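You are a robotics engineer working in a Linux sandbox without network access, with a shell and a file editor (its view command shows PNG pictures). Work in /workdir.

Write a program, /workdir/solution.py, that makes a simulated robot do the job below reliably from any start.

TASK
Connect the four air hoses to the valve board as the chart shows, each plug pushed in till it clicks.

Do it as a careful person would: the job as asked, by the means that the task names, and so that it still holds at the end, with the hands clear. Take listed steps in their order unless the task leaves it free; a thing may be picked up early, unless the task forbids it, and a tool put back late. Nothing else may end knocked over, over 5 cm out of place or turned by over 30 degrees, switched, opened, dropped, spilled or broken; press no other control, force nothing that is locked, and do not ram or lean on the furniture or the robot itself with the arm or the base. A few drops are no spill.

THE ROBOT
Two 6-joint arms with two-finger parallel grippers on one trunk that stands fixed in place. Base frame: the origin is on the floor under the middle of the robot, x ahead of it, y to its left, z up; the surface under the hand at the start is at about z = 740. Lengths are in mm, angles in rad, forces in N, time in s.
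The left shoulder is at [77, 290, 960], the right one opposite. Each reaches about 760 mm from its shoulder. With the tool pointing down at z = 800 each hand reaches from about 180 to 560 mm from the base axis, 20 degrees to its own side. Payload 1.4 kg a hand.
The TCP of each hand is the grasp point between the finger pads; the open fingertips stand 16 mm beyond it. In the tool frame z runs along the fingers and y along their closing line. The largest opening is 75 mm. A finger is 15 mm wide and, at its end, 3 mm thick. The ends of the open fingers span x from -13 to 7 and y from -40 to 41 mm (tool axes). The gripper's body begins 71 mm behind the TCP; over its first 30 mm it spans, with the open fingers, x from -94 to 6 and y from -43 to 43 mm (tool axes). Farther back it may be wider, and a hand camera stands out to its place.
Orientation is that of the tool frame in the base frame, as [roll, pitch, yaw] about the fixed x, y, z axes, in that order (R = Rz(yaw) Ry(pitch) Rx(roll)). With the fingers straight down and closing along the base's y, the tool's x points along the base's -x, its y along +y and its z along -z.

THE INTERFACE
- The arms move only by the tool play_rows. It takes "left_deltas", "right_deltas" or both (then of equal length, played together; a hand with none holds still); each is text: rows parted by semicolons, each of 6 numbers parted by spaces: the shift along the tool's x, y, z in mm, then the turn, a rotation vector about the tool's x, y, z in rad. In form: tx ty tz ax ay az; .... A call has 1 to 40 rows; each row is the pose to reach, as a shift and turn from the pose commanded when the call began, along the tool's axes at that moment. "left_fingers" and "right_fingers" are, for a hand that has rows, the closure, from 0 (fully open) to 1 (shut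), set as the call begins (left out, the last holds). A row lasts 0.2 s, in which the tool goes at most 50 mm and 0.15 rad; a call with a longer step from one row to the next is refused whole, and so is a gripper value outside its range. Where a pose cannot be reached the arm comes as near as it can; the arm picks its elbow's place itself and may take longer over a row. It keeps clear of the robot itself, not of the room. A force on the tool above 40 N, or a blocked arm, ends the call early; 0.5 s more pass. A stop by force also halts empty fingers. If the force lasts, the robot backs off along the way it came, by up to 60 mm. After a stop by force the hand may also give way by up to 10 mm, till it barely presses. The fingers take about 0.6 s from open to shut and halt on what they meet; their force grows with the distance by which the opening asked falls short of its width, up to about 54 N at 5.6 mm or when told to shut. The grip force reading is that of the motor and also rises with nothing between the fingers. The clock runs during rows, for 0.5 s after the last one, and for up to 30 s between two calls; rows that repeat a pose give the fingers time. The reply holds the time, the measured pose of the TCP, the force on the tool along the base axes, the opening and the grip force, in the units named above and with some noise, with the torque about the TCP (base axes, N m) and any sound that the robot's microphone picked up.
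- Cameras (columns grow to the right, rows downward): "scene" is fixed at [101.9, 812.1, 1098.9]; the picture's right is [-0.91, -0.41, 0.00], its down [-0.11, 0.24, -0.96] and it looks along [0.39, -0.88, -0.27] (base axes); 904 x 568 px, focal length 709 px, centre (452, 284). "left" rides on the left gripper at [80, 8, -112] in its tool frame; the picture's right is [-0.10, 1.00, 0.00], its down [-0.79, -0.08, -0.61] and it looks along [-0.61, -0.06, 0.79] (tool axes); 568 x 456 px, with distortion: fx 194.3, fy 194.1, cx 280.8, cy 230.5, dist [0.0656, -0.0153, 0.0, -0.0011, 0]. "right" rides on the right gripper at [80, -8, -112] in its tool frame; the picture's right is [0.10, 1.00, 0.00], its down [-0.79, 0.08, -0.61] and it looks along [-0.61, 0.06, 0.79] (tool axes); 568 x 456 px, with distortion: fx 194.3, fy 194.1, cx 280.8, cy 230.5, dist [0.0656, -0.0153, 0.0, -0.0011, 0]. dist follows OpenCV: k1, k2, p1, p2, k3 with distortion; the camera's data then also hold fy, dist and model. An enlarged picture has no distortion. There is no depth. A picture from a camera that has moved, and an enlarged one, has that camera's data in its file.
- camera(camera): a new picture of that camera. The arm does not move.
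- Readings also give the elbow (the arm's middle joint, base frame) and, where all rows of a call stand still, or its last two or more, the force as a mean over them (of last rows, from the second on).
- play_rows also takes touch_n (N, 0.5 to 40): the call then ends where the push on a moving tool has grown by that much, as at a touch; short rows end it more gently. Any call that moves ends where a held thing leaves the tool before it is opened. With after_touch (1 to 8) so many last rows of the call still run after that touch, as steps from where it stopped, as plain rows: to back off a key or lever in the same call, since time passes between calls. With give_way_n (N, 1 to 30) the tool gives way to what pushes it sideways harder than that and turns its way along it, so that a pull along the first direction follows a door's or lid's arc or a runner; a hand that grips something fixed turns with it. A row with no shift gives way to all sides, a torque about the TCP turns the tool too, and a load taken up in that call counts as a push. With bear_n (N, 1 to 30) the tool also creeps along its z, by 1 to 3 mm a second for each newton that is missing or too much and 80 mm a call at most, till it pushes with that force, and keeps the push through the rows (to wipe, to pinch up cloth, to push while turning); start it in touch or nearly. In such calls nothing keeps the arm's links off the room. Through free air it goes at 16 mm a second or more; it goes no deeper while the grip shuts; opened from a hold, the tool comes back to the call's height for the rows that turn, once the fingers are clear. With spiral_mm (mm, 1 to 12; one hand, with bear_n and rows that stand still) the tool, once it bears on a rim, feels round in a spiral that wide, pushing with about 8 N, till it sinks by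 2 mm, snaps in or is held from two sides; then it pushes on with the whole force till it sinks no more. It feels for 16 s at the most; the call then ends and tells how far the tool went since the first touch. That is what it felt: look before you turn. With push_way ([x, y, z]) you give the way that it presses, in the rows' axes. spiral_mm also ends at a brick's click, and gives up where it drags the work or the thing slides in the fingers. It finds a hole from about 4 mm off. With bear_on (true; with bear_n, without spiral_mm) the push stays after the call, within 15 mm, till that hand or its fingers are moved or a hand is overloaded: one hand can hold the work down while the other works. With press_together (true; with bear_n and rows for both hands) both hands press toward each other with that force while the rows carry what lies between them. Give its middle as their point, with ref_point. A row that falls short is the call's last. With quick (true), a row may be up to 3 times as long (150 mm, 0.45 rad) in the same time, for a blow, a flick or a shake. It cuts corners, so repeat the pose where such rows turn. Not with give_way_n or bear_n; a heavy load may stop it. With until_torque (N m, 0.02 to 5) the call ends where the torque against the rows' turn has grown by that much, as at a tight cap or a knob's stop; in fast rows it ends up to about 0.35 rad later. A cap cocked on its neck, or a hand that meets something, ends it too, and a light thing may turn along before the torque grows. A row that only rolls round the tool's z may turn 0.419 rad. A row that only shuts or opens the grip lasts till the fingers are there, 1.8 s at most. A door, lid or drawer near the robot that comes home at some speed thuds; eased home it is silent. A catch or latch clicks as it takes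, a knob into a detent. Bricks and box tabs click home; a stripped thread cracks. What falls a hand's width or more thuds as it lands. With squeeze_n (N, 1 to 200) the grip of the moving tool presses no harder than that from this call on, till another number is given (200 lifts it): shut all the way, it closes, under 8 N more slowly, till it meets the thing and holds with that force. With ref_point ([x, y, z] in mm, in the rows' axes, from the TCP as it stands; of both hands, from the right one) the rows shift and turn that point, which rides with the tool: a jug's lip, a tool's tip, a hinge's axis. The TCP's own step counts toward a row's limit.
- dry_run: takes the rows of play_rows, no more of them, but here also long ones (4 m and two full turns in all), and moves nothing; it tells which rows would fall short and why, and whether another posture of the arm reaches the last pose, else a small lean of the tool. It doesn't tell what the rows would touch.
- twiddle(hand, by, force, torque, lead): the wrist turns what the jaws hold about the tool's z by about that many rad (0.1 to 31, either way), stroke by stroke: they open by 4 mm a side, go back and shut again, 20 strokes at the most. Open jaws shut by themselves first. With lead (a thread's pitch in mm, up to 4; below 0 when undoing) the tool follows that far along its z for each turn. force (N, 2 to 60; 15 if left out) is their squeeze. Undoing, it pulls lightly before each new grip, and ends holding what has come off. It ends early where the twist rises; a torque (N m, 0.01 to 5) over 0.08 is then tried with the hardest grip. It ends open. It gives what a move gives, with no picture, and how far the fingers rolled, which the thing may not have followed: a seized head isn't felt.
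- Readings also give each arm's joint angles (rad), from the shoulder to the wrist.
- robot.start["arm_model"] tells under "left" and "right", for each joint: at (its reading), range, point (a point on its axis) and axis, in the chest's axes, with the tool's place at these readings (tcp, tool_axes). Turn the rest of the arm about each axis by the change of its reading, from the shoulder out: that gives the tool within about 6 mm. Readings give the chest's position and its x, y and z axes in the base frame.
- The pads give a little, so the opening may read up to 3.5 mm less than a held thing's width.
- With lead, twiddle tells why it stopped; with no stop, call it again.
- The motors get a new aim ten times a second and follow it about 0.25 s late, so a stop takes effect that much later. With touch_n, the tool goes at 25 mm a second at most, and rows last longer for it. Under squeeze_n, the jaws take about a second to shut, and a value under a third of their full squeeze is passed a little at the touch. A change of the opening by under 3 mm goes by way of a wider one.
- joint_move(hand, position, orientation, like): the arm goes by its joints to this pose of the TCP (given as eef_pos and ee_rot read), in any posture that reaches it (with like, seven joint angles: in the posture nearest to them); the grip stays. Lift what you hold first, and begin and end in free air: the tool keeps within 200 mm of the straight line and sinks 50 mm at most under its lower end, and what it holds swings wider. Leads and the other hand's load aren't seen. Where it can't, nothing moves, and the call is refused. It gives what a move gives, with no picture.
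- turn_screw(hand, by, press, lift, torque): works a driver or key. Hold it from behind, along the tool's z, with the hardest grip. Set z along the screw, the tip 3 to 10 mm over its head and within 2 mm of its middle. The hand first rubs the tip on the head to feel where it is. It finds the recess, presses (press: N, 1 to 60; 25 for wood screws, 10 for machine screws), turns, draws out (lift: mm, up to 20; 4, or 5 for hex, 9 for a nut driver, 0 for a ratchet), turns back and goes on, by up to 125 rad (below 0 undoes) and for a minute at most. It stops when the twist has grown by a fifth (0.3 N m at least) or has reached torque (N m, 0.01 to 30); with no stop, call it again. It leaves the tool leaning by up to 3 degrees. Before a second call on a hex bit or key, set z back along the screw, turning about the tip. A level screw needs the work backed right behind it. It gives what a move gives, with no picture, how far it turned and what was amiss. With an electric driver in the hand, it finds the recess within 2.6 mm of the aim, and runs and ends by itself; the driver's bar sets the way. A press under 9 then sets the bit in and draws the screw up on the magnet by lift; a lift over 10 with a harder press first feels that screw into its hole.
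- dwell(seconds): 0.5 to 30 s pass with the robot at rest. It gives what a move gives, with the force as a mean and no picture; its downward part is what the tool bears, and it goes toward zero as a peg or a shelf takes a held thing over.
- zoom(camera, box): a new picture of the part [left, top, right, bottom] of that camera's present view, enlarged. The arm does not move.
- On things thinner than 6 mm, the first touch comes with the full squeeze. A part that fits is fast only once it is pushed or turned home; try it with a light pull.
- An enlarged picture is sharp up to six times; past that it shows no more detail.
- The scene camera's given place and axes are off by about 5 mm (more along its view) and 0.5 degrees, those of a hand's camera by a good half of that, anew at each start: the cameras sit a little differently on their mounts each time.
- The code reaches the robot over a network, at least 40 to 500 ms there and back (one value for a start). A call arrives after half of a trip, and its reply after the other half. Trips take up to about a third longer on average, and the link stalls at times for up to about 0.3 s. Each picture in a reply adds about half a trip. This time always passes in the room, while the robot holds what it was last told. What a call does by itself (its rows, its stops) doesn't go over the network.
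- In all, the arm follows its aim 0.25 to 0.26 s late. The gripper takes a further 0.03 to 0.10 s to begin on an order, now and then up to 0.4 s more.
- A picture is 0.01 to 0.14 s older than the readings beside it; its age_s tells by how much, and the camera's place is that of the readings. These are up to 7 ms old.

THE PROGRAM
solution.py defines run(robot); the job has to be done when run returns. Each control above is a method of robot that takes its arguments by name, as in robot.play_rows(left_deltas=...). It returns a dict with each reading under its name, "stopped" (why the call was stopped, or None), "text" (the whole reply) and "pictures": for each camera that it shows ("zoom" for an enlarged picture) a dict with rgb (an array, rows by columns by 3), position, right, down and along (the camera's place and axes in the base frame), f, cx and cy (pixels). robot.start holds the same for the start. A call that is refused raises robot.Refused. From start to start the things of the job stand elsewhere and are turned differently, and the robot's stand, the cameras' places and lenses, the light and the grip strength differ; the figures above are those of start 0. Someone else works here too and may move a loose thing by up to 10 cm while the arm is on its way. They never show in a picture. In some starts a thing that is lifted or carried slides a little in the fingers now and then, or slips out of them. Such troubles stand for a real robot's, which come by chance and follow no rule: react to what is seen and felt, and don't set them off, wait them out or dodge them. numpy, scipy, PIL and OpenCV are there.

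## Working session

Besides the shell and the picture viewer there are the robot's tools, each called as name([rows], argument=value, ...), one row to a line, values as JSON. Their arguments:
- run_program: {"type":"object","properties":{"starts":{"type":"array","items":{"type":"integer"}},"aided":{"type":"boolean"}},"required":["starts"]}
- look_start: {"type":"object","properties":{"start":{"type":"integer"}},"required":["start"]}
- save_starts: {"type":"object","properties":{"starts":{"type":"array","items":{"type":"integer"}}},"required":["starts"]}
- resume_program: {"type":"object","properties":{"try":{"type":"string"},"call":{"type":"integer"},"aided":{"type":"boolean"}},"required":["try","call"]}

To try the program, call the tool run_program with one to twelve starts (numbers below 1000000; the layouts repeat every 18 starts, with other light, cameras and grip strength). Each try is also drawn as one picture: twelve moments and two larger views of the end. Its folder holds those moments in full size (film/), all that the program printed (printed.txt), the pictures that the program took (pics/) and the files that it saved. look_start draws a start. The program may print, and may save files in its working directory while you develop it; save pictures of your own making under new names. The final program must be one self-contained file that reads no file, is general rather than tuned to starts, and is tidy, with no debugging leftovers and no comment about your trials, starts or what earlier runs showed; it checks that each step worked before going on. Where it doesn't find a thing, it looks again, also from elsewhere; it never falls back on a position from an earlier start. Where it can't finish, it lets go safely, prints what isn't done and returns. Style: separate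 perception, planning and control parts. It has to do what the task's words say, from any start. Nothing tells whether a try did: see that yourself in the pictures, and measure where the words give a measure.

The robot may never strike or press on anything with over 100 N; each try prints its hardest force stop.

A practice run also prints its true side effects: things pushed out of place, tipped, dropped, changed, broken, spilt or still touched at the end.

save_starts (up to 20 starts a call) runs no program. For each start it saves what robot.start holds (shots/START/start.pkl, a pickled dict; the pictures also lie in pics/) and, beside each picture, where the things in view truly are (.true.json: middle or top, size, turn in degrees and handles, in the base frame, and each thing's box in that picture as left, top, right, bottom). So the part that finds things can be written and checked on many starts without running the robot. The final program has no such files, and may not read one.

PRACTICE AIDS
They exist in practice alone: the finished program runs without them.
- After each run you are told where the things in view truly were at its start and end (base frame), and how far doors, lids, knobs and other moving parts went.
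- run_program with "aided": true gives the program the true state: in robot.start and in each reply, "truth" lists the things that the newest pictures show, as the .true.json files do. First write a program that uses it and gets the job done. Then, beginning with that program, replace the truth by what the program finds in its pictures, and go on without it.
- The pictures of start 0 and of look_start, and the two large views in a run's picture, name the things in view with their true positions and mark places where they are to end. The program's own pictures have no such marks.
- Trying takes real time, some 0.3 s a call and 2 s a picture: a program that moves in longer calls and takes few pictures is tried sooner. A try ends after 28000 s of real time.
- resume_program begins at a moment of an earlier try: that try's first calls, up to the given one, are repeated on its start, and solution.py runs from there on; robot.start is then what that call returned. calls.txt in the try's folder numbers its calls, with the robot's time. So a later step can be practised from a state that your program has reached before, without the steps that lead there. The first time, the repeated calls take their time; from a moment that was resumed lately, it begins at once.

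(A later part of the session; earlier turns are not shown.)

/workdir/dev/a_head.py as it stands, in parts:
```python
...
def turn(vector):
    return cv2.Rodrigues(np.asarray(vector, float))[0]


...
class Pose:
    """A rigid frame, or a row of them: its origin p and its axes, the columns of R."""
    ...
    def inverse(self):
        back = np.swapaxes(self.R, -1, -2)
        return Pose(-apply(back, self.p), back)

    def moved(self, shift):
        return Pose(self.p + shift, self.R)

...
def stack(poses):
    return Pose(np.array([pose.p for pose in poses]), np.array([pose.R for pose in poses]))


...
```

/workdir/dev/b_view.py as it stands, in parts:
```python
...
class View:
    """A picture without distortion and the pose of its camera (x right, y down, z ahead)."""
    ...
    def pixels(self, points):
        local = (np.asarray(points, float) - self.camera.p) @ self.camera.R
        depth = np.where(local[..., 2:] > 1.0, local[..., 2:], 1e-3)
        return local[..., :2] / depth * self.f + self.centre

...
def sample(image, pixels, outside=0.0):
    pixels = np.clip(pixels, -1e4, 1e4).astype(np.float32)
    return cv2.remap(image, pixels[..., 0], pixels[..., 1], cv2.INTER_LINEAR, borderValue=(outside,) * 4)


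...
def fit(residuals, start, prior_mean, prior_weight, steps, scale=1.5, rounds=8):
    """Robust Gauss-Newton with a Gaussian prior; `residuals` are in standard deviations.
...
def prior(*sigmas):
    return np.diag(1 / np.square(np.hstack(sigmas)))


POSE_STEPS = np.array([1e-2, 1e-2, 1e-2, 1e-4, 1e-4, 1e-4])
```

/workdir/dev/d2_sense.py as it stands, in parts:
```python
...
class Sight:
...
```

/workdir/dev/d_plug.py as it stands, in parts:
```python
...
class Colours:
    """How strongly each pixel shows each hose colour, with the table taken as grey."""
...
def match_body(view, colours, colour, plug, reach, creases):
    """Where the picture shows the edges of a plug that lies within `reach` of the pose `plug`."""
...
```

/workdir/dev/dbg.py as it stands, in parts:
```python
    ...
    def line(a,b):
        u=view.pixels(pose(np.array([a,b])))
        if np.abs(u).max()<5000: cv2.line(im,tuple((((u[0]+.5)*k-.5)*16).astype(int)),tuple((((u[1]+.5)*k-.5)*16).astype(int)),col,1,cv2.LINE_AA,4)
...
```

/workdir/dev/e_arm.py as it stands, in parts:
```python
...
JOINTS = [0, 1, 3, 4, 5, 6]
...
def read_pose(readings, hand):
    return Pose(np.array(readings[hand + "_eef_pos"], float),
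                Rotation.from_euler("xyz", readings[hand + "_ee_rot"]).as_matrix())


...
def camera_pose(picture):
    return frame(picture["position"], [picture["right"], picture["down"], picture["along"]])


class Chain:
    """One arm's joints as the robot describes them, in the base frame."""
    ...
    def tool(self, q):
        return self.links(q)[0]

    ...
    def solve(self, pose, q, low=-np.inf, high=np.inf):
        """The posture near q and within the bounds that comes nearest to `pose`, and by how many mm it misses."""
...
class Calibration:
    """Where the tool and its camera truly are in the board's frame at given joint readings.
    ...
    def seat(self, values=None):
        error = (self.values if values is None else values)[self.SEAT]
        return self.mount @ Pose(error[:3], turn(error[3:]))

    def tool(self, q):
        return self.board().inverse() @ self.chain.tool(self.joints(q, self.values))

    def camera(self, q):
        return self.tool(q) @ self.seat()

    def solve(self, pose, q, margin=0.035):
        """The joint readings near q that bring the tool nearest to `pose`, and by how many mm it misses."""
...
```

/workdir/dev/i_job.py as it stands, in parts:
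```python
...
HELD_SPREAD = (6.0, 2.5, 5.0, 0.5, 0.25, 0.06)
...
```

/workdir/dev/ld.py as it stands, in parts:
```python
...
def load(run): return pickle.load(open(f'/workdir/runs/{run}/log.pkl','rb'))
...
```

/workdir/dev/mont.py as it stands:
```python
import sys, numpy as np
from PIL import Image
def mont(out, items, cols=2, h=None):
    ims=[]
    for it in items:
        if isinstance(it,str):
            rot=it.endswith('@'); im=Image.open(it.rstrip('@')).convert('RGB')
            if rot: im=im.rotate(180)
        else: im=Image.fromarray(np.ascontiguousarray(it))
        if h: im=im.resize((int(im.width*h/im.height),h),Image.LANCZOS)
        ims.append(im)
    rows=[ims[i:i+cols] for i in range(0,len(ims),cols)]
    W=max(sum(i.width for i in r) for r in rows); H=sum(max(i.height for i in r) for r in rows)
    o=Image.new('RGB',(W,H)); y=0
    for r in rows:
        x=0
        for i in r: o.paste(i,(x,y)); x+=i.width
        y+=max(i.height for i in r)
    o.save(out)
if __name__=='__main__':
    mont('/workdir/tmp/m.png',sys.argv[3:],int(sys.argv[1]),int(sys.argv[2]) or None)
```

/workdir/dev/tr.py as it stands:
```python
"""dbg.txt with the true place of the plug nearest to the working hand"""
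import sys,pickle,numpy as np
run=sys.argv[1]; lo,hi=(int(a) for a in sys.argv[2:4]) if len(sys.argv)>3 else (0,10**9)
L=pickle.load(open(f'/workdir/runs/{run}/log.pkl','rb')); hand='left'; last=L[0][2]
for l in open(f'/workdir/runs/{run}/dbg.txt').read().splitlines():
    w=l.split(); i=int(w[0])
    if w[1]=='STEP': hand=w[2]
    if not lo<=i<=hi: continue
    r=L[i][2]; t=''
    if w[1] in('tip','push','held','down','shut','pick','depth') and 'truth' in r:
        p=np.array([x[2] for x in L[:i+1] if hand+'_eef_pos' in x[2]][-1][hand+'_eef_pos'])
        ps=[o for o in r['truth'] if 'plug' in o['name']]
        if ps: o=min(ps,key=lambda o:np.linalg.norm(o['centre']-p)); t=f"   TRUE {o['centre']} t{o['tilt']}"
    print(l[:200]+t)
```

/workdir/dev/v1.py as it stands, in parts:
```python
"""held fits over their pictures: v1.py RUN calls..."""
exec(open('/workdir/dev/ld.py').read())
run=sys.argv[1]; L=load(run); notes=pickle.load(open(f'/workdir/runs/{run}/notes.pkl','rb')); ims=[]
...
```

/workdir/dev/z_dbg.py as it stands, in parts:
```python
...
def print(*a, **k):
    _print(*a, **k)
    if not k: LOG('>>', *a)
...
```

View /workdir/tmp/m.png

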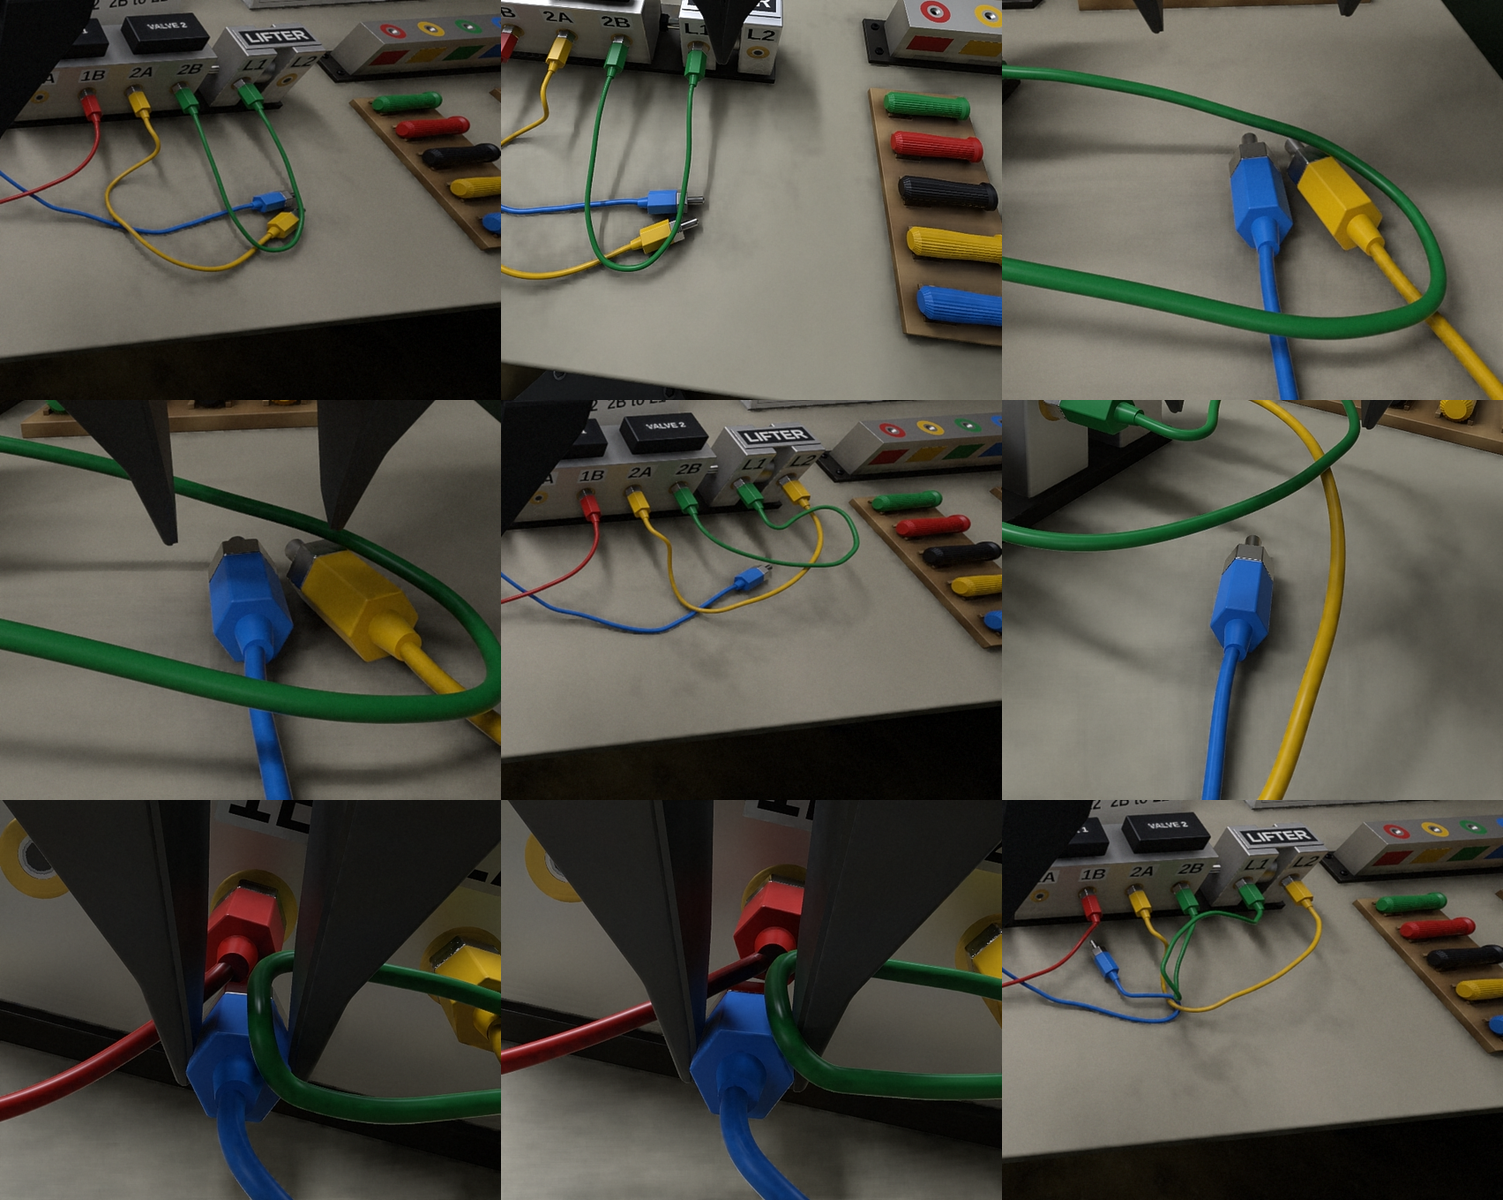

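```bash
cd /workdir; python3 - <<'E'
import json,glob,pickle
import numpy as np
out={}
for s in range(18):
    seen={}
    for f in glob.glob(f'shots/{s}/pics/*.true.json'):
        d=json.load(open(f))
        items=d if isinstance(d,list) else d.get('things',d)
        for t in items: seen[(t['name'],tuple(t['centre']))]=t
    y0={11:-50,16:-50,12:50,17:50}.get(s,0)
    row=[];out[s]={}
    for c in ('green','blue','yellow','red'):
        ps=sorted([k[1] for k in seen if k[0]==c+' hose plug'],key=lambda p:-p[1])
        out[s][c]=[(p[0]-475,p[1]-y0) for p in ps]
        row.append(c[0]+' '+' '.join(f'({p[0]-475:4.0f},{p[1]-y0:4.0f})' for p in ps))
    print(f'{s:2d}',' | '.join(row))
pickle.dump(out,open('tmp/layouts.pkl','wb'))
E
cd dev; python3 tr.py 018_start2 | grep -v -e ' tip ' -e mouth -e TEXT.heard -e ' push ' -e '>> The' | cut -c1-170;  python3 tr.py 018_start4 | grep -e PLUGS -e STEP -e held | cut -c1-170
```

```text
 0 g ( -36, 199) ( -65,-161) | b ( -83,  97) ( -69,-264) | y (-119, 325) (-125, -36) | r (-173, 124) (-140,-235)
 1 g ( -47, 167) ( -45,-194) | b ( -81, 112) ( -96,-249) | y (-186, 214) (-140,-144) | r (-190, 102) (-161,-257)
 2 g ( -57, 145) ( -33,-215) | b ( -19,  93) (-100,-252) | y (-102, 180) (-115,-180) | r (-171, 139) (-153,-221)
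 3 g ( -87, 163) ( -47,-196) | b (-151, 272) ( -90, -84) | y (-142, 128) (-116,-232) | r (-197, 220) (-172,-140)
 4 g ( -55, 186) ( -63,-174) | b (-104, 261) ( -98,-100) | y (-166, 239) (-146,-122) | r (-164, 102) ( -70,-246)
 5 g ( -32, 125) ( -45,-234) | b ( -83, 196) ( -88,-165) | y ( -45, 267) (-126, -86) | r (-180, 128) (-180,-233)
 6 g ( -35, 165) ( -35,-196) | b (-199,   4) ( -12,-261) | y (-155, 162) (-117,-197) | r (-122, 288) ( -75, -70)
 7 g ( -36, 224) ( -51,-137) | b ( -79, 133) ( -83,-228) | y ( -98, 216) (-121,-144) | r (-191, 146) (-192,-215)
 8 g (-100, 216) ( -70,-144) | b (-109, 132) ( -75,-227) | y (-181, 197) (-138,-162) | r (-188, 128) (-169,-233)
 9 g ( -46, 159) ( -43,-202) | b ( -70,  95) (-122,-262) | y ( -54, 291) (-123, -64) | r (-169, 104) (-185,-257)
10 g ( -24, 266) ( -49, -94) | b ( -63, 131) ( -73,-229) | y ( -93, 261) (-137, -98) | r (-161, 126) (-129,-234)
11 g ( -37, 178) (-116,-173) | b (-104,  97) ( -37,-257) | y (-126, 303) (-145, -58) | r (-187, 241) (-173,-120)
12 g ( -30, 220) ( -49,-141) | b ( -68, 127) ( -74,-234) | y ( -89, 209) (-131,-150) | r (-194, 216) (-172,-144)
13 g ( -45, 166) ( -41,-195) | b (-113, 262) ( -73, -97) | y (-182, 256) (-150,-103) | r (-186, 157) (-165,-204)
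14 g (-116, 221) ( -59,-136) | b (-107, 101) ( -57,-257) | y (-195, 240) (-151,-118) | r ( -33,  74) (-115,-256)
15 g ( -85, 224) ( -69,-133) | b ( -96, 122) ( -66,-233) | y (-129, 229) (-110,-132) | r (-173, 167) (-170,-194)
16 g ( -56, 260) ( -61,-101) | b ( -67, 116) ( -69,-245) | y (-189, 270) (-130, -84) | r (-219, 173) (-182,-183)
17 g ( -42, 186) ( -50,-175) | b ( -72, 107) (-101,-254) | y ( -78, 211) (-114,-149) | r (-157, 279) (-161, -82)
44 >> Chart: C1 red, C2 blue, 1A blue, 1B red, 2A yellow, 2B green, L1 green, L2 yellow
50 PLUGS r(-172,130,92;2.2) r(-155,-209,-87;1.7) y(-105,171,82;1.6) y(-116,-168,-93;1.5) g(-36,-203,-87;1.7) g(-59,134,95;1.5) b(-102,-240,-90;1.7) b(-25,84,66;1.1) cpu 7
50 STEP right green [ -36. -203.    7.] port L1 place None grip [36.  8.  8.] cost 2.0
55   pick [ -33.2 -207.3    6.7] [-0.9 -0. ] h -86 q 0.91 grip [36.  8.  8.] cost 0.5   TRUE [442.0, -215.0, 747.0] t90
60   down [-0.  -1.3  0.4] [-0.1  0.2 -0.2] F [-5.4, -0.2, 5.7] gap 29.3 0.7   TRUE [442.0, -215.0, 747.0] t90
61   shut [ 2.  -1.  -0.4] [ 0.1 -0.2 -0.2] F [-4.4, -1.7, 2.9] gap 14.8 56.8   TRUE [444.0, -215.0, 748.0] t89
66   held [ 1.5  1.3 13.2] change [ 1.7  1.3 -0.1] [-8.4  0.6  0.2] q 0.76   TRUE [444.0, -142.0, 789.0] t89
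80 PLUGS r(-172,129,93;2.2) r(-154,-209,-88;1.7) y(-104,169,83;1.7) y(-116,-168,-92;1.5) g(-56,115,92;1.7) b(-101,-240,-91;1.7) b(-26,84,63;1.1) cpu 10 real 94
80 STEP left blue [-26.  84.   7.] port C2 place None grip [36. -8.  8.] cost 2.0
85   pick [-24.6  84.1   7. ] [-0.3  0.1] h 62 q 0.91 grip [42. -8.  0.] cost 1.2   TRUE [455.0, 93.0, 747.0] t90
89   down [0.7 0.4 0.1] [-0.3  0.3 -0.1] F [-5.4, 4.0, 3.7] gap 26.2 0.6   TRUE [455.0, 93.0, 747.0] t90
90   shut [ 1.6  0.5 -0.3] [-0.   0.1 -0.1] F [-3.2, 3.5, 3.4] gap 15.2 56.5   TRUE [456.0, 93.0, 747.0] t90
95   held [-0.1 -0.1 15. ] change [ 3.3 -0.2 -0.3] [-0.7 -0.4  0.5] q 0.78   TRUE [446.0, 142.0, 788.0] t91
109 PLUGS r(-172,129,93;2.2) r(-155,-209,-88;1.7) y(-126,-154,-66;1.5) y(-105,171,83;1.2) g(-56,128,77;0.8) b(-111,-131,-79;1.8) cpu 13 real 141
109 STEP right yellow [-105.  171.    7.] port 2A place None grip [36.  0.  0.] cost 4.2
114   pick [-103.6  172.1    6.4] [ 2.2 -1.2] h 84 q 0.72 grip [36.  0.  0.] cost 0.0   TRUE [373.0, 181.0, 747.0] t90
116   down [-2.7 -0.8  1.1] [-0.2  0.2  0.1] F [-1.1, -1.8, 6.8] gap 25.8 0.4   TRUE [373.0, 181.0, 747.0] t90
117   shut [-2.3 -0.4  1. ] [-0.1  0.2  0.1] F [-0.8, -2.2, 6.4] gap 15.6 56.9   TRUE [370.0, 182.0, 748.0] t90
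122   held [ 1.   1.1 12.9] change [-0.1  1.1 -0.2] [ 2.4 -1.1  0.9] q 0.72   TRUE [440.0, -23.0, 790.0] t91
136 PLUGS r(-172,130,92;2.3) r(-155,-209,-86;1.7) y(-118,-215,-53;1.5) g(-56,128,77;0.8) b(-111,-131,-79;1.8) cpu 16 real 186
136 STEP left red [-155. -209.    7.] port 1B place None grip [36.  0.  0.] cost 5.4
141   pick [-156.2 -215.     5.3] [-1.  -1.2] h -85 q 0.67 grip [36.  0.  0.] cost 0.0   TRUE [322.0, -221.0, 747.0] t90
143   down [-1.3  1.   1.5] [ 0.3  0.1 -0.2] F [-0.8, 4.0, 5.4] gap 25.8 0.0   TRUE [322.0, -221.0, 747.0] t90
144   shut [-1.4  0.2  1.4] [0.1 0.2 0.1] F [0.0, 2.9, 7.2] gap 15.6 56.9   TRUE [320.0, -223.0, 748.0] t91
149   held [ 1.2 -0.2 12. ] change [-0.4 -0.2  0.8] [-0.8 -1.4 -0. ] q 0.76   TRUE [439.0, 22.0, 790.0] t91
163 PLUGS r(-171,183,47;1.7) y(-119,-218,-50;1.7) g(-56,128,77;0.8) b(-110,-132,-78;1.8) cpu 18 real 230
163 STEP left red [-171.  183.    7.] port C1 place None grip [36.  0.  0.] cost 5.4
168   pick [-168.9  185.4    6.7] [ 0.5 -0.5] h 47 q 0.91 grip [36.  0.  0.] cost 0.0   TRUE [312.0, 190.0, 747.0] t90
170   down [-2.5 -0.6  0.5] [-0.1  0.4  0.1] F [-3.9, -1.2, 9.2] gap 25.8 0.1   TRUE [312.0, 190.0, 747.0] t90
171   shut [-2.  -0.6  0.5] [-0.   0.4 -0. ] F [-3.5, -0.5, 9.8] gap 15.6 57.6   TRUE [312.0, 191.0, 748.0] t90
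176   held [-0.9 -0.2 13.1] change [ 0.3 -0.2  0.2] [ 0.7 -0.7  0.5] q 0.78   TRUE [441.0, 195.0, 789.0] t91
190 PLUGS y(-119,-218,-50;1.7) g(-56,129,77;0.9) b(-111,-131,-79;1.7) cpu 19 real 270
190 STEP right yellow [-119. -218.    6.] port L2 place None grip [36.  0.  0.] cost 5.4
195   pick [-117.1 -222.3    6.5] [-0.8 -0.1] h -50 q 0.91 grip [36.  0.  0.] cost 0.0   TRUE [364.0, -228.0, 747.0] t90
197   down [-2.5 -1.9  0.5] [-0.1  0.2 -0. ] F [-2.8, 0.3, 9.0] gap 26.2 0.0   TRUE [364.0, -228.0, 747.0] t90
198   shut [-0.9 -1.   0.4] [-0.  -0.1  0.1] F [-2.9, 1.1, 10.1] gap 15.6 56.6   TRUE [363.0, -229.0, 747.0] t90
203   held [-1.2  1.4 16. ] change [ 4.4  1.4 -2. ] [ 1.2 -3.3  0.8] q 0.74   TRUE [442.0, -194.0, 789.0] t90
209   held [ 0.2  1.2 13.8] change [-2.4 -0.1  1.1] [-1.8  2.2 -0.5] q 0.76   TRUE [438.0, -196.0, 790.0] t86
223 PLUGS g(-56,128,77;0.8) b(-111,-131,-79;1.8) cpu 21 real 323
223 STEP left blue [-111. -131.    8.] port 1A place None grip [36.  0.  0.] cost 5.4
228   pick [-111.  -134.5    5.7] [ 1.4 -1.1] h -78 q 0.87 grip [36.  0.  0.] cost 0.0   TRUE [368.0, -142.0, 747.0] t90
230   down [0.4 0.2 0.9] [ 0.  -0.3  0. ] F [1.1, 2.2, 7.4] gap 26.2 0.0   TRUE [368.0, -142.0, 747.0] t90
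231   shut [-1.  -1.   0.8] [-0.3  0.  -0. ] F [-1.6, 2.6, 5.8] gap 15.6 56.9   TRUE [366.0, -144.0, 747.0] t90
236   held [ 1.2 -0.2 12.3] change [ 0.8 -0.2 -0. ] [-0.2 -1.  -0.3] q 0.80   TRUE [440.0, 72.0, 788.0] t90
242   held [ 1.  -0.3 12.6] change [ 0.3 -0.1 -0.1] [ 0.5 -0.3  0.2] q 0.78   TRUE [438.0, 74.0, 788.0] t89
256 PLUGS g(-56,128,76;1.3) cpu 22 real 403
256 STEP right green [-56. 128.   7.] port 2B place None grip [36.  0.  8.] cost 6.2
261   pick [-55.7 130.6   7.7] [ 0.3 -0.6] h 77 q 0.57 grip [ 36. -16.   8.] cost 3.9   TRUE [423.0, 138.0, 747.0] t90
263   down [-1.4  2.8  4.8] [0.5 0.1 0.2] F [-5.3, -5.4, 4.4] gap 28.5 0.1   TRUE [423.0, 138.0, 747.0] t90
264   TEXT stopped in row 1 (right hand): the force on the tool passed its limit at 40 N (the readings are from after the stop); the commanded pose is now the measured on
264   shut [ 7.1  5.1 10.4] [ 1.6 -1.2 -0.3] F [0.9, 1.5, 0.8] gap 0.0 43.9   TRUE [434.0, 138.0, 747.0] t90
264 >> Setback: the fingers missed the green plug.
275 PLUGS g(-47,128,67;0.7) cpu 23 real 435
275 STEP left green [-47. 128.   7.] port 2B place None grip [36. -8.  8.] cost 6.0
280   pick [-43.7 131.8   6.7] [ 0.6 -0.3] h 68 q 0.52 grip [36. -8.  8.] cost 2.5   TRUE [434.0, 138.0, 747.0] t90
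284   down [-4.3 -3.3  0. ] [-0.  1.  0.] F [-3.8, 1.9, 5.7] gap 29.3 0.2   TRUE [434.0, 138.0, 747.0] t90
285   shut [ 2.5 -5.1  0. ] [-0.1 -0.7 -0.2] F [-3.1, 2.2, 4.4] gap 15.2 57.7   TRUE [437.0, 137.0, 747.0] t90
290   held [ 0.7 -0.3 14.5] change [-2.7 -0.4 -0.7] [ 3.2 -0.3 -0.7] q 0.78   TRUE [440.0, -78.0, 787.0] t90
300 >> All four hoses are connected.
50 PLUGS r(-163,92,105;2.6) r(-73,-236,-75;1.6) y(-148,-111,-87;1.8) y(-166,228,93;1.4) g(-65,-164,-93;1.7) g(-58,174,89;1.3) b(-100,-89,-88;2.6) b(-105,248,91;1.1) cpu 6
50 STEP right green [-58. 174.   7.] port 2B place None grip [36.  0.  0.] cost 2.8
64   held [ 1.3  0.7 14.5] change [ 0.3  0.7 -1. ] [-0.  -2.5  0.5] q 0.74   TRUE [441.0, -73.0, 790.0] t91
70   held [ 1.8  0.6 13.6] change [-0.9 -0.   0.4] [-1.1  0.4  0. ] q 0.74   TRUE [440.0, -76.0, 790.0] t88
84 PLUGS r(-163,92,105;2.6) r(-73,-236,-76;1.6) y(-148,-111,-87;1.8) y(-166,228,93;1.4) g(-48,-271,-104;1.7) b(-100,-91,-89;2.5) b(-105,249,91;1.1) cpu 10 real 119
84 STEP left blue [-105.  249.    7.] port C2 place None grip [36.  0. -8.] cost 4.4
97   held [ 0.3 -0.6 12.1] change [-0.9 -0.6  0.3] [-1.5  0.5  0.5] q 0.78   TRUE [443.0, 142.0, 789.0] t90
111 PLUGS r(-164,91,98;2.7) r(-73,-236,-76;1.6) y(-148,-110,-87;2.3) y(-166,228,93;1.4) g(-47,-271,-104;1.7) b(-106,-94,-74;2.5) cpu 13 real 169
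111 STEP left red [ -73. -236.    7.] port C1 place None grip [42.  0.  0.] cost 5.2
127   held [ 1.5 -0.8 12.2] change [ 1.8 -0.8 -0.4] [-1.1 -0.9  0.1] q 0.72   TRUE [444.0, 195.0, 790.0] t90
141 PLUGS r(-190,193,48;1.6) y(-148,-110,-85;1.8) y(-166,229,94;1.3) g(-48,-271,-105;1.8) b(-107,-96,-68;2.3) cpu 16 real 220
141 STEP right green [ -48. -271.    7.] port L1 place None grip [30. -8. 16.] cost 4.6
154   held [ 1.7  0.7 14.8] change [ 1.7  0.8 -1.1] [ 0.4 -1.8  0. ] q 0.67   TRUE [442.0, -143.0, 787.0] t90
168 PLUGS r(-190,191,47;1.7) y(-148,-110,-85;1.8) y(-166,228,94;1.3) b(-106,-97,-70;2.2) cpu 18 real 267
168 STEP left blue [-106.  -97.    7.] port 1A place None grip [36.  0.  0.] cost 5.3
182   held [ 0.5 -0.7 12.2] change [ 0.6 -0.7 -0.8] [-0.6 -0.6  0.3] q 0.80   TRUE [443.0, 73.0, 789.0] t90
196 PLUGS r(-190,191,47;1.7) y(-147,-110,-85;1.8) y(-165,229,94;1.3) cpu 20 real 311
196 STEP right yellow [-165.  229.    7.] port 2A place None grip [36.  0.  0.] cost 5.4
210   held [ 0.1  0.7 15.3] change [ 1.3  0.7 -1.6] [ 1.5 -2.2  0.6] q 0.74   TRUE [442.0, -23.0, 789.0] t90
224 PLUGS r(-240,23,173;1.4) y(-150,-158,-70;1.7) cpu 22 real 376
224 STEP right yellow [-150. -158.    7.] port L2 place None grip [36.  0.  8.] cost 5.6
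237   held [-0.1  0.7 14.8] change [ 0.9  0.7 -0.8] [-2.3 -3.  -0.3] q 0.85   TRUE [441.0, -193.0, 789.0] t91
251 PLUGS r(-188,-35,178;1.7) cpu 23 real 430
251 STEP left red [-188.  -35.    7.] port 1B place None grip [36.  0. 24.] cost 7.4
264   held [ 1.  -0.8 12.6] change [-1.  -0.8 -2. ] [-1.  -1.4  0.1] q 0.74   TRUE [439.0, 23.0, 789.0] t90
270   held [ 1.2 -0.8 12.2] change [-0.4 -0.   0.2] [0.4 0.5 0.2] q 0.76   TRUE [440.0, 25.0, 789.0] t88
```

```bash
cd /workdir/dev; cat > v2.py <<'E'
exec(open('/workdir/dev/ld.py').read())
ims=[]
for s in (0,14,12,16,6,11):
    st=pickle.load(open(f'/workdir/shots/{s}/start.pkl','rb')); y0={11:-50,16:-50,12:50,17:50}.get(s,0)
    p=st['pictures']['scene']; v=View(p['rgb'],camera_pose(p).moved([-475,-y0,-740]),p['f'],np.array([p['cx'],p['cy']]))
    X,Y=np.meshgrid(np.arange(150,-330,-1.5),np.arange(760,-400,-1.5),indexing='ij')
    im=sample(v.rgb,v.pixels(np.stack([X,Y,0*X],-1))).copy()
    for y in range(-300,701,100): cv2.line(im,(int((760-y)/1.5),0),(int((760-y)/1.5),400),(255,255,255),1); cv2.putText(im,str(y),(int((760-y)/1.5)+2,12),0,.4,(255,255,0))
    for x in (0,-100,-200): cv2.line(im,(0,int((150-x)/1.5)),(900,int((150-x)/1.5)),(255,255,255),1)
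    ims.append(im)
mont('/workdir/tmp/m.png',ims,2,None)
E
python3 v2.py
```

```text
(no output)
```

View /workdir/tmp/m.png

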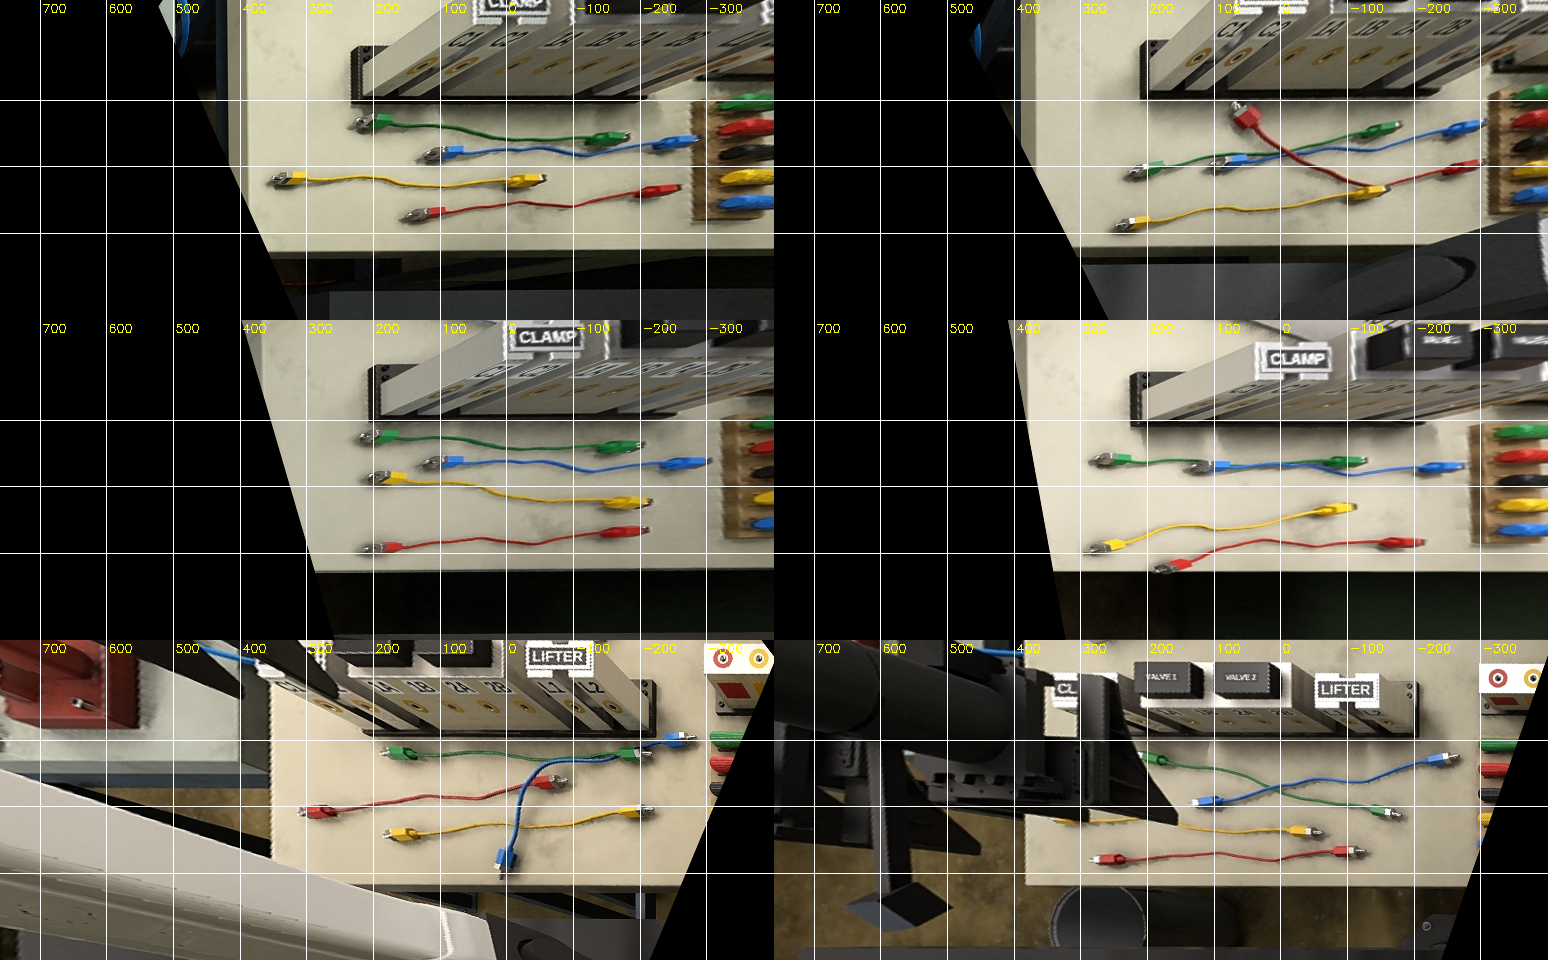

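```bash
cd /workdir/dev; cat > v3.py <<'E'
"""collects held pictures with truth"""
exec(open('/workdir/dev/ld.py').read())
import glob
S=[]
for run in sys.argv[1:]:
    L=load(run); notes=pickle.load(open(f'/workdir/runs/{run}/notes.pkl','rb')); st=L[0][2]
    y0={11:-50,16:-50,12:50,17:50}.get(int(run.split('start')[1])%18,0)
    for n in notes:
        if n[1]!='held': continue
        c=n[0]; plan=[p for p in notes if p[1]=='plan' and p[0]<=c][-1]; h=L[c][1]['camera']
        ch=Chain(st,h); cal=Calibration(ch,read_pose(st,h).inverse()@camera_pose(st['pictures'][h])); cal.values=plan[4][h]
        last=[x[2] for x in L[:c+1] if h+'_eef_pos' in x[2]][-1]; p=L[c][2]['pictures']['zoom']
        q=ch.solve(camera_pose(p)@cal.mount.inverse(),np.array(last[h+'_joint angles'])[JOINTS])[0]
        ps=[o for o in L[c][2].get('truth',[]) if o['name']==n[2]+' hose plug']
        if not ps: continue
        o=min(ps,key=lambda o:np.linalg.norm(np.array(o['centre'])-last[h+'_eef_pos']))
        S.append(dict(run=run,c=c,hand=h,colour=n[2],rgb=p['rgb'],f=p['f'],cen=(p['cx'],p['cy']),seat=(cal.seat().p,cal.seat().R),tool=(cal.tool(q).p,cal.tool(q).R),tint=plan[5][h],guess=(n[5],n[6]),old=(n[3],n[4]),true=np.array(o['centre'])-[475,y0,740],tilt=o['tilt']))
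pickle.dump(S,open('/workdir/tmp/held.pkl','wb')); print(len(S))
E
python3 v3.py 017_start18 018_start1 018_start2 018_start4 018_start5
cat > v4.py <<'E'
exec(open('/workdir/dev/ld.py').read())
S=pickle.load(open('/workdir/tmp/held.pkl','rb'))
def ev(s,P):
    W=Pose(*s['tool'])@P; return np.r_[W([10.2,0,0])-s['true'],np.degrees(np.arccos(W.R[2,0]))-s['tilt']]
def sight(s):
    v=View(s['rgb'],Pose(*s['seat']),s['f'],np.array(s['cen'])); return Sight(v,Colours(v.rgb,s['tint']))
if __name__=='__main__':
  for s in S: print(s['run'][4:],s['c'],s['hand'][0],s['colour'][0],s['tilt'],'old',ev(s,Pose(*s['old'])).round(1),'guess',ev(s,Pose(*s['guess'])).round(1))
E
python3 v4.py
```

```text
61
start18 66 r g 90 old [ 2.5 -1.1 -1.2 -2.4] guess [-0.4 -1.8 -1.7  0.1]
start18 93 r g 87 old [ 2.8 -0.8 -1.7  4.2] guess [ 0.8 -1.4 -1.3  3.2]
start18 99 r g 88 old [ 2.9 -1.1 -0.7  1.8] guess [ 2.6 -1.3 -0.6  2.2]
start18 127 r b 90 old [ 2.  -0.8 -1.6 -0.9] guess [ 2.7 -1.3 -1.8  0.4]
start18 155 l b 89 old [ 1.5  2.1 -1.2  0.7] guess [-0.1  2.3 -1.2  1. ]
start18 182 l y 91 old [ 2.2  2.3 -1.1 -3. ] guess [ 1.   2.5 -1.4 -0.9]
start18 209 r y 90 old [ 1.9 -0.3 -0.9 -1.1] guess [ 2.2 -0.9 -1.4  0.2]
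start18 237 r r 90 old [ 1.9 -0.3 -0.9 -1.1] guess [ 2.  -1.1 -2.3  0.1]
start18 244 r r 89 old [ 3.1 -0.6 -0.8  0.9] guess [ 2.8 -0.5 -0.6  1.2]
start18 272 l r 90 old [ 0.6  1.5 -1.4 -0.4] guess [ 0.5  1.7 -1.7 -0.1]
start1 63 r g 91 old [ 3.2 -0.6 -1.6 -3.9] guess [ 2.3 -1.1 -1.3 -1. ]
start1 90 l g 90 old [ 2.8  2.1 -1.4 -1.4] guess [ 3.6  2.9 -0.9  0. ]
start1 118 l b 89 old [ 1.1  1.9 -1.   1.8] guess [0.1 2.6 0.3 1.1]
start1 145 r y 90 old [ 3.3 -1.5 -1.8 -1.8] guess [ 2.2 -2.  -1.2 -0. ]
start1 172 r r 90 old [ 2.8 -0.9 -0.9 -0.8] guess [ 3.4 -1.5 -0.9  0.2]
start1 199 l r 95 old [  0.5   1.8  -0.1 -10.4] guess [ 4.8  2.7 -0.5 -5. ]
start1 244 r y 91 old [ 1.   0.2 -0.9 -1.4] guess [ 2.5 -1.  -1.  -1.2]
start1 271 r b 87 old [ 0.5  4.2 -0.5  5.3] guess [ 2.4  3.7 -0.2  6.1]
start1 280 r b 86 old [-0.5  3.7 -5.4 20. ] guess [ 0.5  3.9 -1.1  6.8]
start1 309 l b 99 old [  3.    2.3  -1.9 -19.6] guess [-3.1  3.  -1.3 -9.7]
start1 316 l b 89 old [ 1.9  2.  -1.9  1.5] guess [ 2.7  1.9 -2.2  0.4]
start1 328 l b 90 old [ 2.1  2.  -1.2  0. ] guess [ 2.5  1.9 -1.5 -0.2]
start1 334 l b 90 old [ 1.5  2.  -1.  -0.2] guess [ 1.4  2.  -0.9 -0.3]
start2 66 r g 89 old [ 1.2 -0.5 -1.3  1.6] guess [-0.5 -1.8 -0.9  1. ]
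start2 95 l b 91 old [-0.4  1.4 -0.8 -1.5] guess [-3.6  1.5 -0.5 -1. ]
start2 122 r y 91 old [ 2.2 -1.4 -1.2 -2.2] guess [ 2.3 -2.7 -1.2 -1.1]
start2 149 l r 91 old [ 1.4  2.4 -1.1 -2.1] guess [ 1.8  2.6 -2.1 -0.7]
start2 176 l r 91 old [ 0.5  1.7 -0.3 -1.8] guess [ 0.2  1.8 -0.6 -1.1]
start2 203 r y 90 old [ 3.8 -0.1 -1.8 -3.3] guess [-0.5 -1.5 -0.3  0. ]
start2 209 r y 86 old [ 1.6 -0.5 -2.   6.4] guess [ 4.  -0.3 -2.7  4.1]
start2 236 l b 90 old [ 1.8  1.3 -0.7 -0.8] guess [ 0.9  1.6 -0.9  0.2]
start2 242 l b 89 old [ 2.5  1.8 -0.5  1. ] guess [ 2.2  1.8 -0.5  1.3]
start2 290 l g 90 old [ 1.5  1.  -0.9 -0. ] guess [ 4.2  1.5 -0.2  0.2]
start4 64 r g 91 old [ 2.8 -1.  -1.6 -3.8] guess [ 2.5 -1.8 -1.  -1.3]
start4 70 r g 88 old [ 1.7 -1.1 -1.1  2.3] guess [ 2.6 -1.  -1.5  1.9]
start4 97 l b 90 old [ 0.7  1.5 -0.6  0.2] guess [ 1.7  2.  -0.8 -0.3]
start4 127 l r 90 old [ 1.8  0.9 -1.4 -1.3] guess [-0.1  1.7 -1.2 -0.4]
start4 154 r g 90 old [ 1.  -1.2 -0.9 -1.8] guess [-0.8 -1.9  0.1  0. ]
start4 182 l b 90 old [ 0.6  1.4 -0.8 -0.9] guess [ 0.   2.  -0.2 -0.4]
start4 210 r y 90 old [ 3.1 -1.5 -1.7 -2.5] guess [ 1.8 -2.3 -0.5 -0.2]
start4 237 r y 91 old [ 2.1 -1.2 -1.2 -3.8] guess [ 1.2 -1.8 -0.9 -0.8]
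start4 264 l r 90 old [ 3.   1.3 -1.5 -1.4] guess [4.1 2.1 0.2 0. ]
start4 270 l r 88 old [ 2.8  1.5 -0.9  2.4] guess [ 3.2  1.5 -1.   1.9]
start5 63 r g 90 old [ 2.5 -1.2 -1.4 -2.3] guess [-3.2 -2.1  0.   0.1]
start5 102 l b 90 old [ 1.8  1.8 -1.9 -1.1] guess [1.6 2.  0.  0. ]
start5 129 r g 89 old [ 8.  -0.6 -2.4 -1.5] guess [-9.7 -1.5  0.3  0.8]
start5 141 r g 86 old [ 4.6 -0.7 -2.2  6.3] guess [ 8.2 -0.6 -3.   3.6]
start5 147 r g 88 old [ 7.3 -0.6 -2.1  0.3] guess [ 4.2 -0.7 -1.5  2.4]
start5 180 l b 91 old [ 0.4  2.  -0.8 -1.5] guess [-2.3  2.  -1.1 -1.2]
start5 187 l b 90 old [ 4.5  1.4 -2.3 -3.9] guess [ 0.6  1.6 -1.4 -0.3]
start5 194 l b 87 old [ 6.   1.2 -2.5  1.5] guess [ 4.5  1.3 -2.   2.9]
start5 201 l b 85 old [ 5.7  1.1 -2.6  5.3] guess [ 5.7  1.1 -2.6  4.8]
start5 207 l b 86 old [ 5.3  1.1 -2.6  3.9] guess [ 5.8  1.  -2.7  3.5]
start5 235 r y 90 old [ 2.5  0.4 -1.6 -1.1] guess [-0.1 -1.   0.3 -0.1]
start5 265 l r 91 old [ 1.9  1.6 -1.6 -3.1] guess [ 1.9  1.7 -2.7 -1.4]
start5 274 l r 89 old [ 2.6  2.3 -1.   0.5] guess [ 2.4  2.3 -0.9  0.8]
start5 281 l r 89 old [ 2.8  1.7 -1.3  0.3] guess [ 2.5  1.8 -1.2  0.6]
start5 288 l r 89 old [ 1.9  2.3 -1.1  1.1] guess [ 2.5  2.2 -1.3  0.6]
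start5 344 l y 90 old [ 2.9  2.5 -1.  -1.2] guess [ 2.3  2.6 -1.4  0.2]
start5 351 l y 88 old [ 2.6  2.3 -1.1  2.2] guess [ 2.3  2.3 -0.9  2.3]
start5 378 l r 89 old [ 2.   1.3 -1.   1.7] guess [ 0.4  1.3 -0.8  1.2]
```

```bash
cd /workdir/dev; cat > v5.py <<'E'
import sys
src=open('/workdir/dev/v4.py').read().split("if __name__")[0]; exec(src)
def ev(s,P):
    W=Pose(*s['tool'])@P; return np.r_[W([10.2,0,0])-s['true'],180-np.degrees(np.arccos(W.R[2,0]))-s['tilt']]
# guesses: chained from the first look of each grip
first=[i for i,s in enumerate(S) if i==0 or not np.allclose(s['guess'][0],S[i-1]['old'][0])]
SI=[sight(s) for s in S]
def fit2(view, colours, colour, guess, spread, start=None, reaches=(3.0, 2.0, 1.2, 0.8), cre=1.5, bias=0.0, w=3, nz=1):
    def posed(step): return guess @ Pose(step[:3], turn([0, *step[4:6]]) @ turn([step[3], 0, 0]))
    step = np.zeros(7) if start is None else np.r_[start,0]
    noise = nz*(0.3 + 0.1 * view.f / np.linalg.norm(guess.p - view.camera.p)); share=0
    for reach in reaches:
        points, seen, normals, outline, count = match_body(view, colours, colour, posed(step), reach, reach < cre)
        if outline.sum() < 10: return guess, 0.0,0
        step, _, errors = fit(lambda s: (((view.pixels(posed(s)(points)) - seen) * normals).sum(1)+s[6]*outline) / noise, step,
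                              np.zeros(7), w * prior([*spread,bias+1e-3]), np.r_[POSE_STEPS,1e-2], max(1.5, 2.5 * reach), 5)
        share = (np.abs(errors[outline]) < 2).sum() / count
    return posed(step), share, step[6]
def test(name,spread=HELD_SPREAD,**kw):
    E=[];Q=[];B=[]
    for i,s in enumerate(S):
        g=Pose(*s['guess']) if i in first else P
        P,q,b=fit2(SI[i].view,SI[i].colours,s['colour'],g,spread,**kw)
        if q<0.72:
            starts = [(x, 0, z, roll, pitch, 0) for x, z in ((0, 0), (0, -3), (0, 3), (-5, 0), (5, 0)) for roll in (0, 0.35, -0.35) for pitch in (0, -0.2)]
            P,q,b=max((fit2(SI[i].view,SI[i].colours,s['colour'],g,spread,np.array(t,float),**kw) for t in starts),key=lambda r:r[1])
        E.append(ev(s,P));Q.append(q);B.append(b)
    E=np.array(E); k=[i for i,s in enumerate(S) if (s['run'][4:],s['c']) not in(('start1',271),('start1',280))]
    print(name,'mean',E[k].mean(0)[[0,2,3]],'sd',E[k].std(0)[[0,2,3]],'max',np.abs(E[k]-E[k].mean(0)).max(0)[[0,2,3]],'q %.2f'%np.mean(Q),'b %.2f %.2f'%(np.mean(B),np.std(B)),flush=True)
    return E
if __name__=='__main__':
    test('old'); test('cre2.5',cre=2.5); test('cre4',cre=4); test('cre4 bias',cre=4,bias=2.); test('bias',bias=2.)
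    test('tight cre4',spread=(3,2.5,3,.5,.12,.06),cre=4); test('tight cre4 bias',spread=(3,2.5,3,.5,.12,.06),cre=4,bias=2.)
E
time python3 v5.py
```

```text
old mean [ 2.47 -1.32  1.38] sd [1.57 0.56 1.21] max [5.56 1.28 3.33] q 0.75 b 0.00 0.00
cre2.5 mean [ 2.26 -1.26  1.15] sd [1.68 0.52 1.13] max [6.28 1.35 3.39] q 0.75 b -0.00 0.00
cre4 mean [ 2.26 -1.25  1.14] sd [1.75 0.52 1.18] max [5.94 1.31 3.13] q 0.75 b -0.00 0.00
cre4 bias mean [ 1.74 -1.1   0.97] sd [2.21 0.74 1.06] max [7.19 1.95 3.51] q 0.75 b -0.10 0.96
bias mean [ 1.79 -1.11  1.18] sd [2.22 0.8  1.15] max [7.24 2.05 4.6 ] q 0.75 b -0.15 1.05
tight cre4 mean [ 2.03 -1.19  1.03] sd [1.53 0.45 1.11] max [6.66 1.11 3.98] q 0.75 b -0.00 0.00
tight cre4 bias mean [ 1.05 -0.85  1.  ] sd [2.38 0.74 1.1 ] max [8.1  2.15 3.92] q 0.74 b -0.37 0.97
real	1m19.991s
user	1m19.794s
sys	0m0.304s
```

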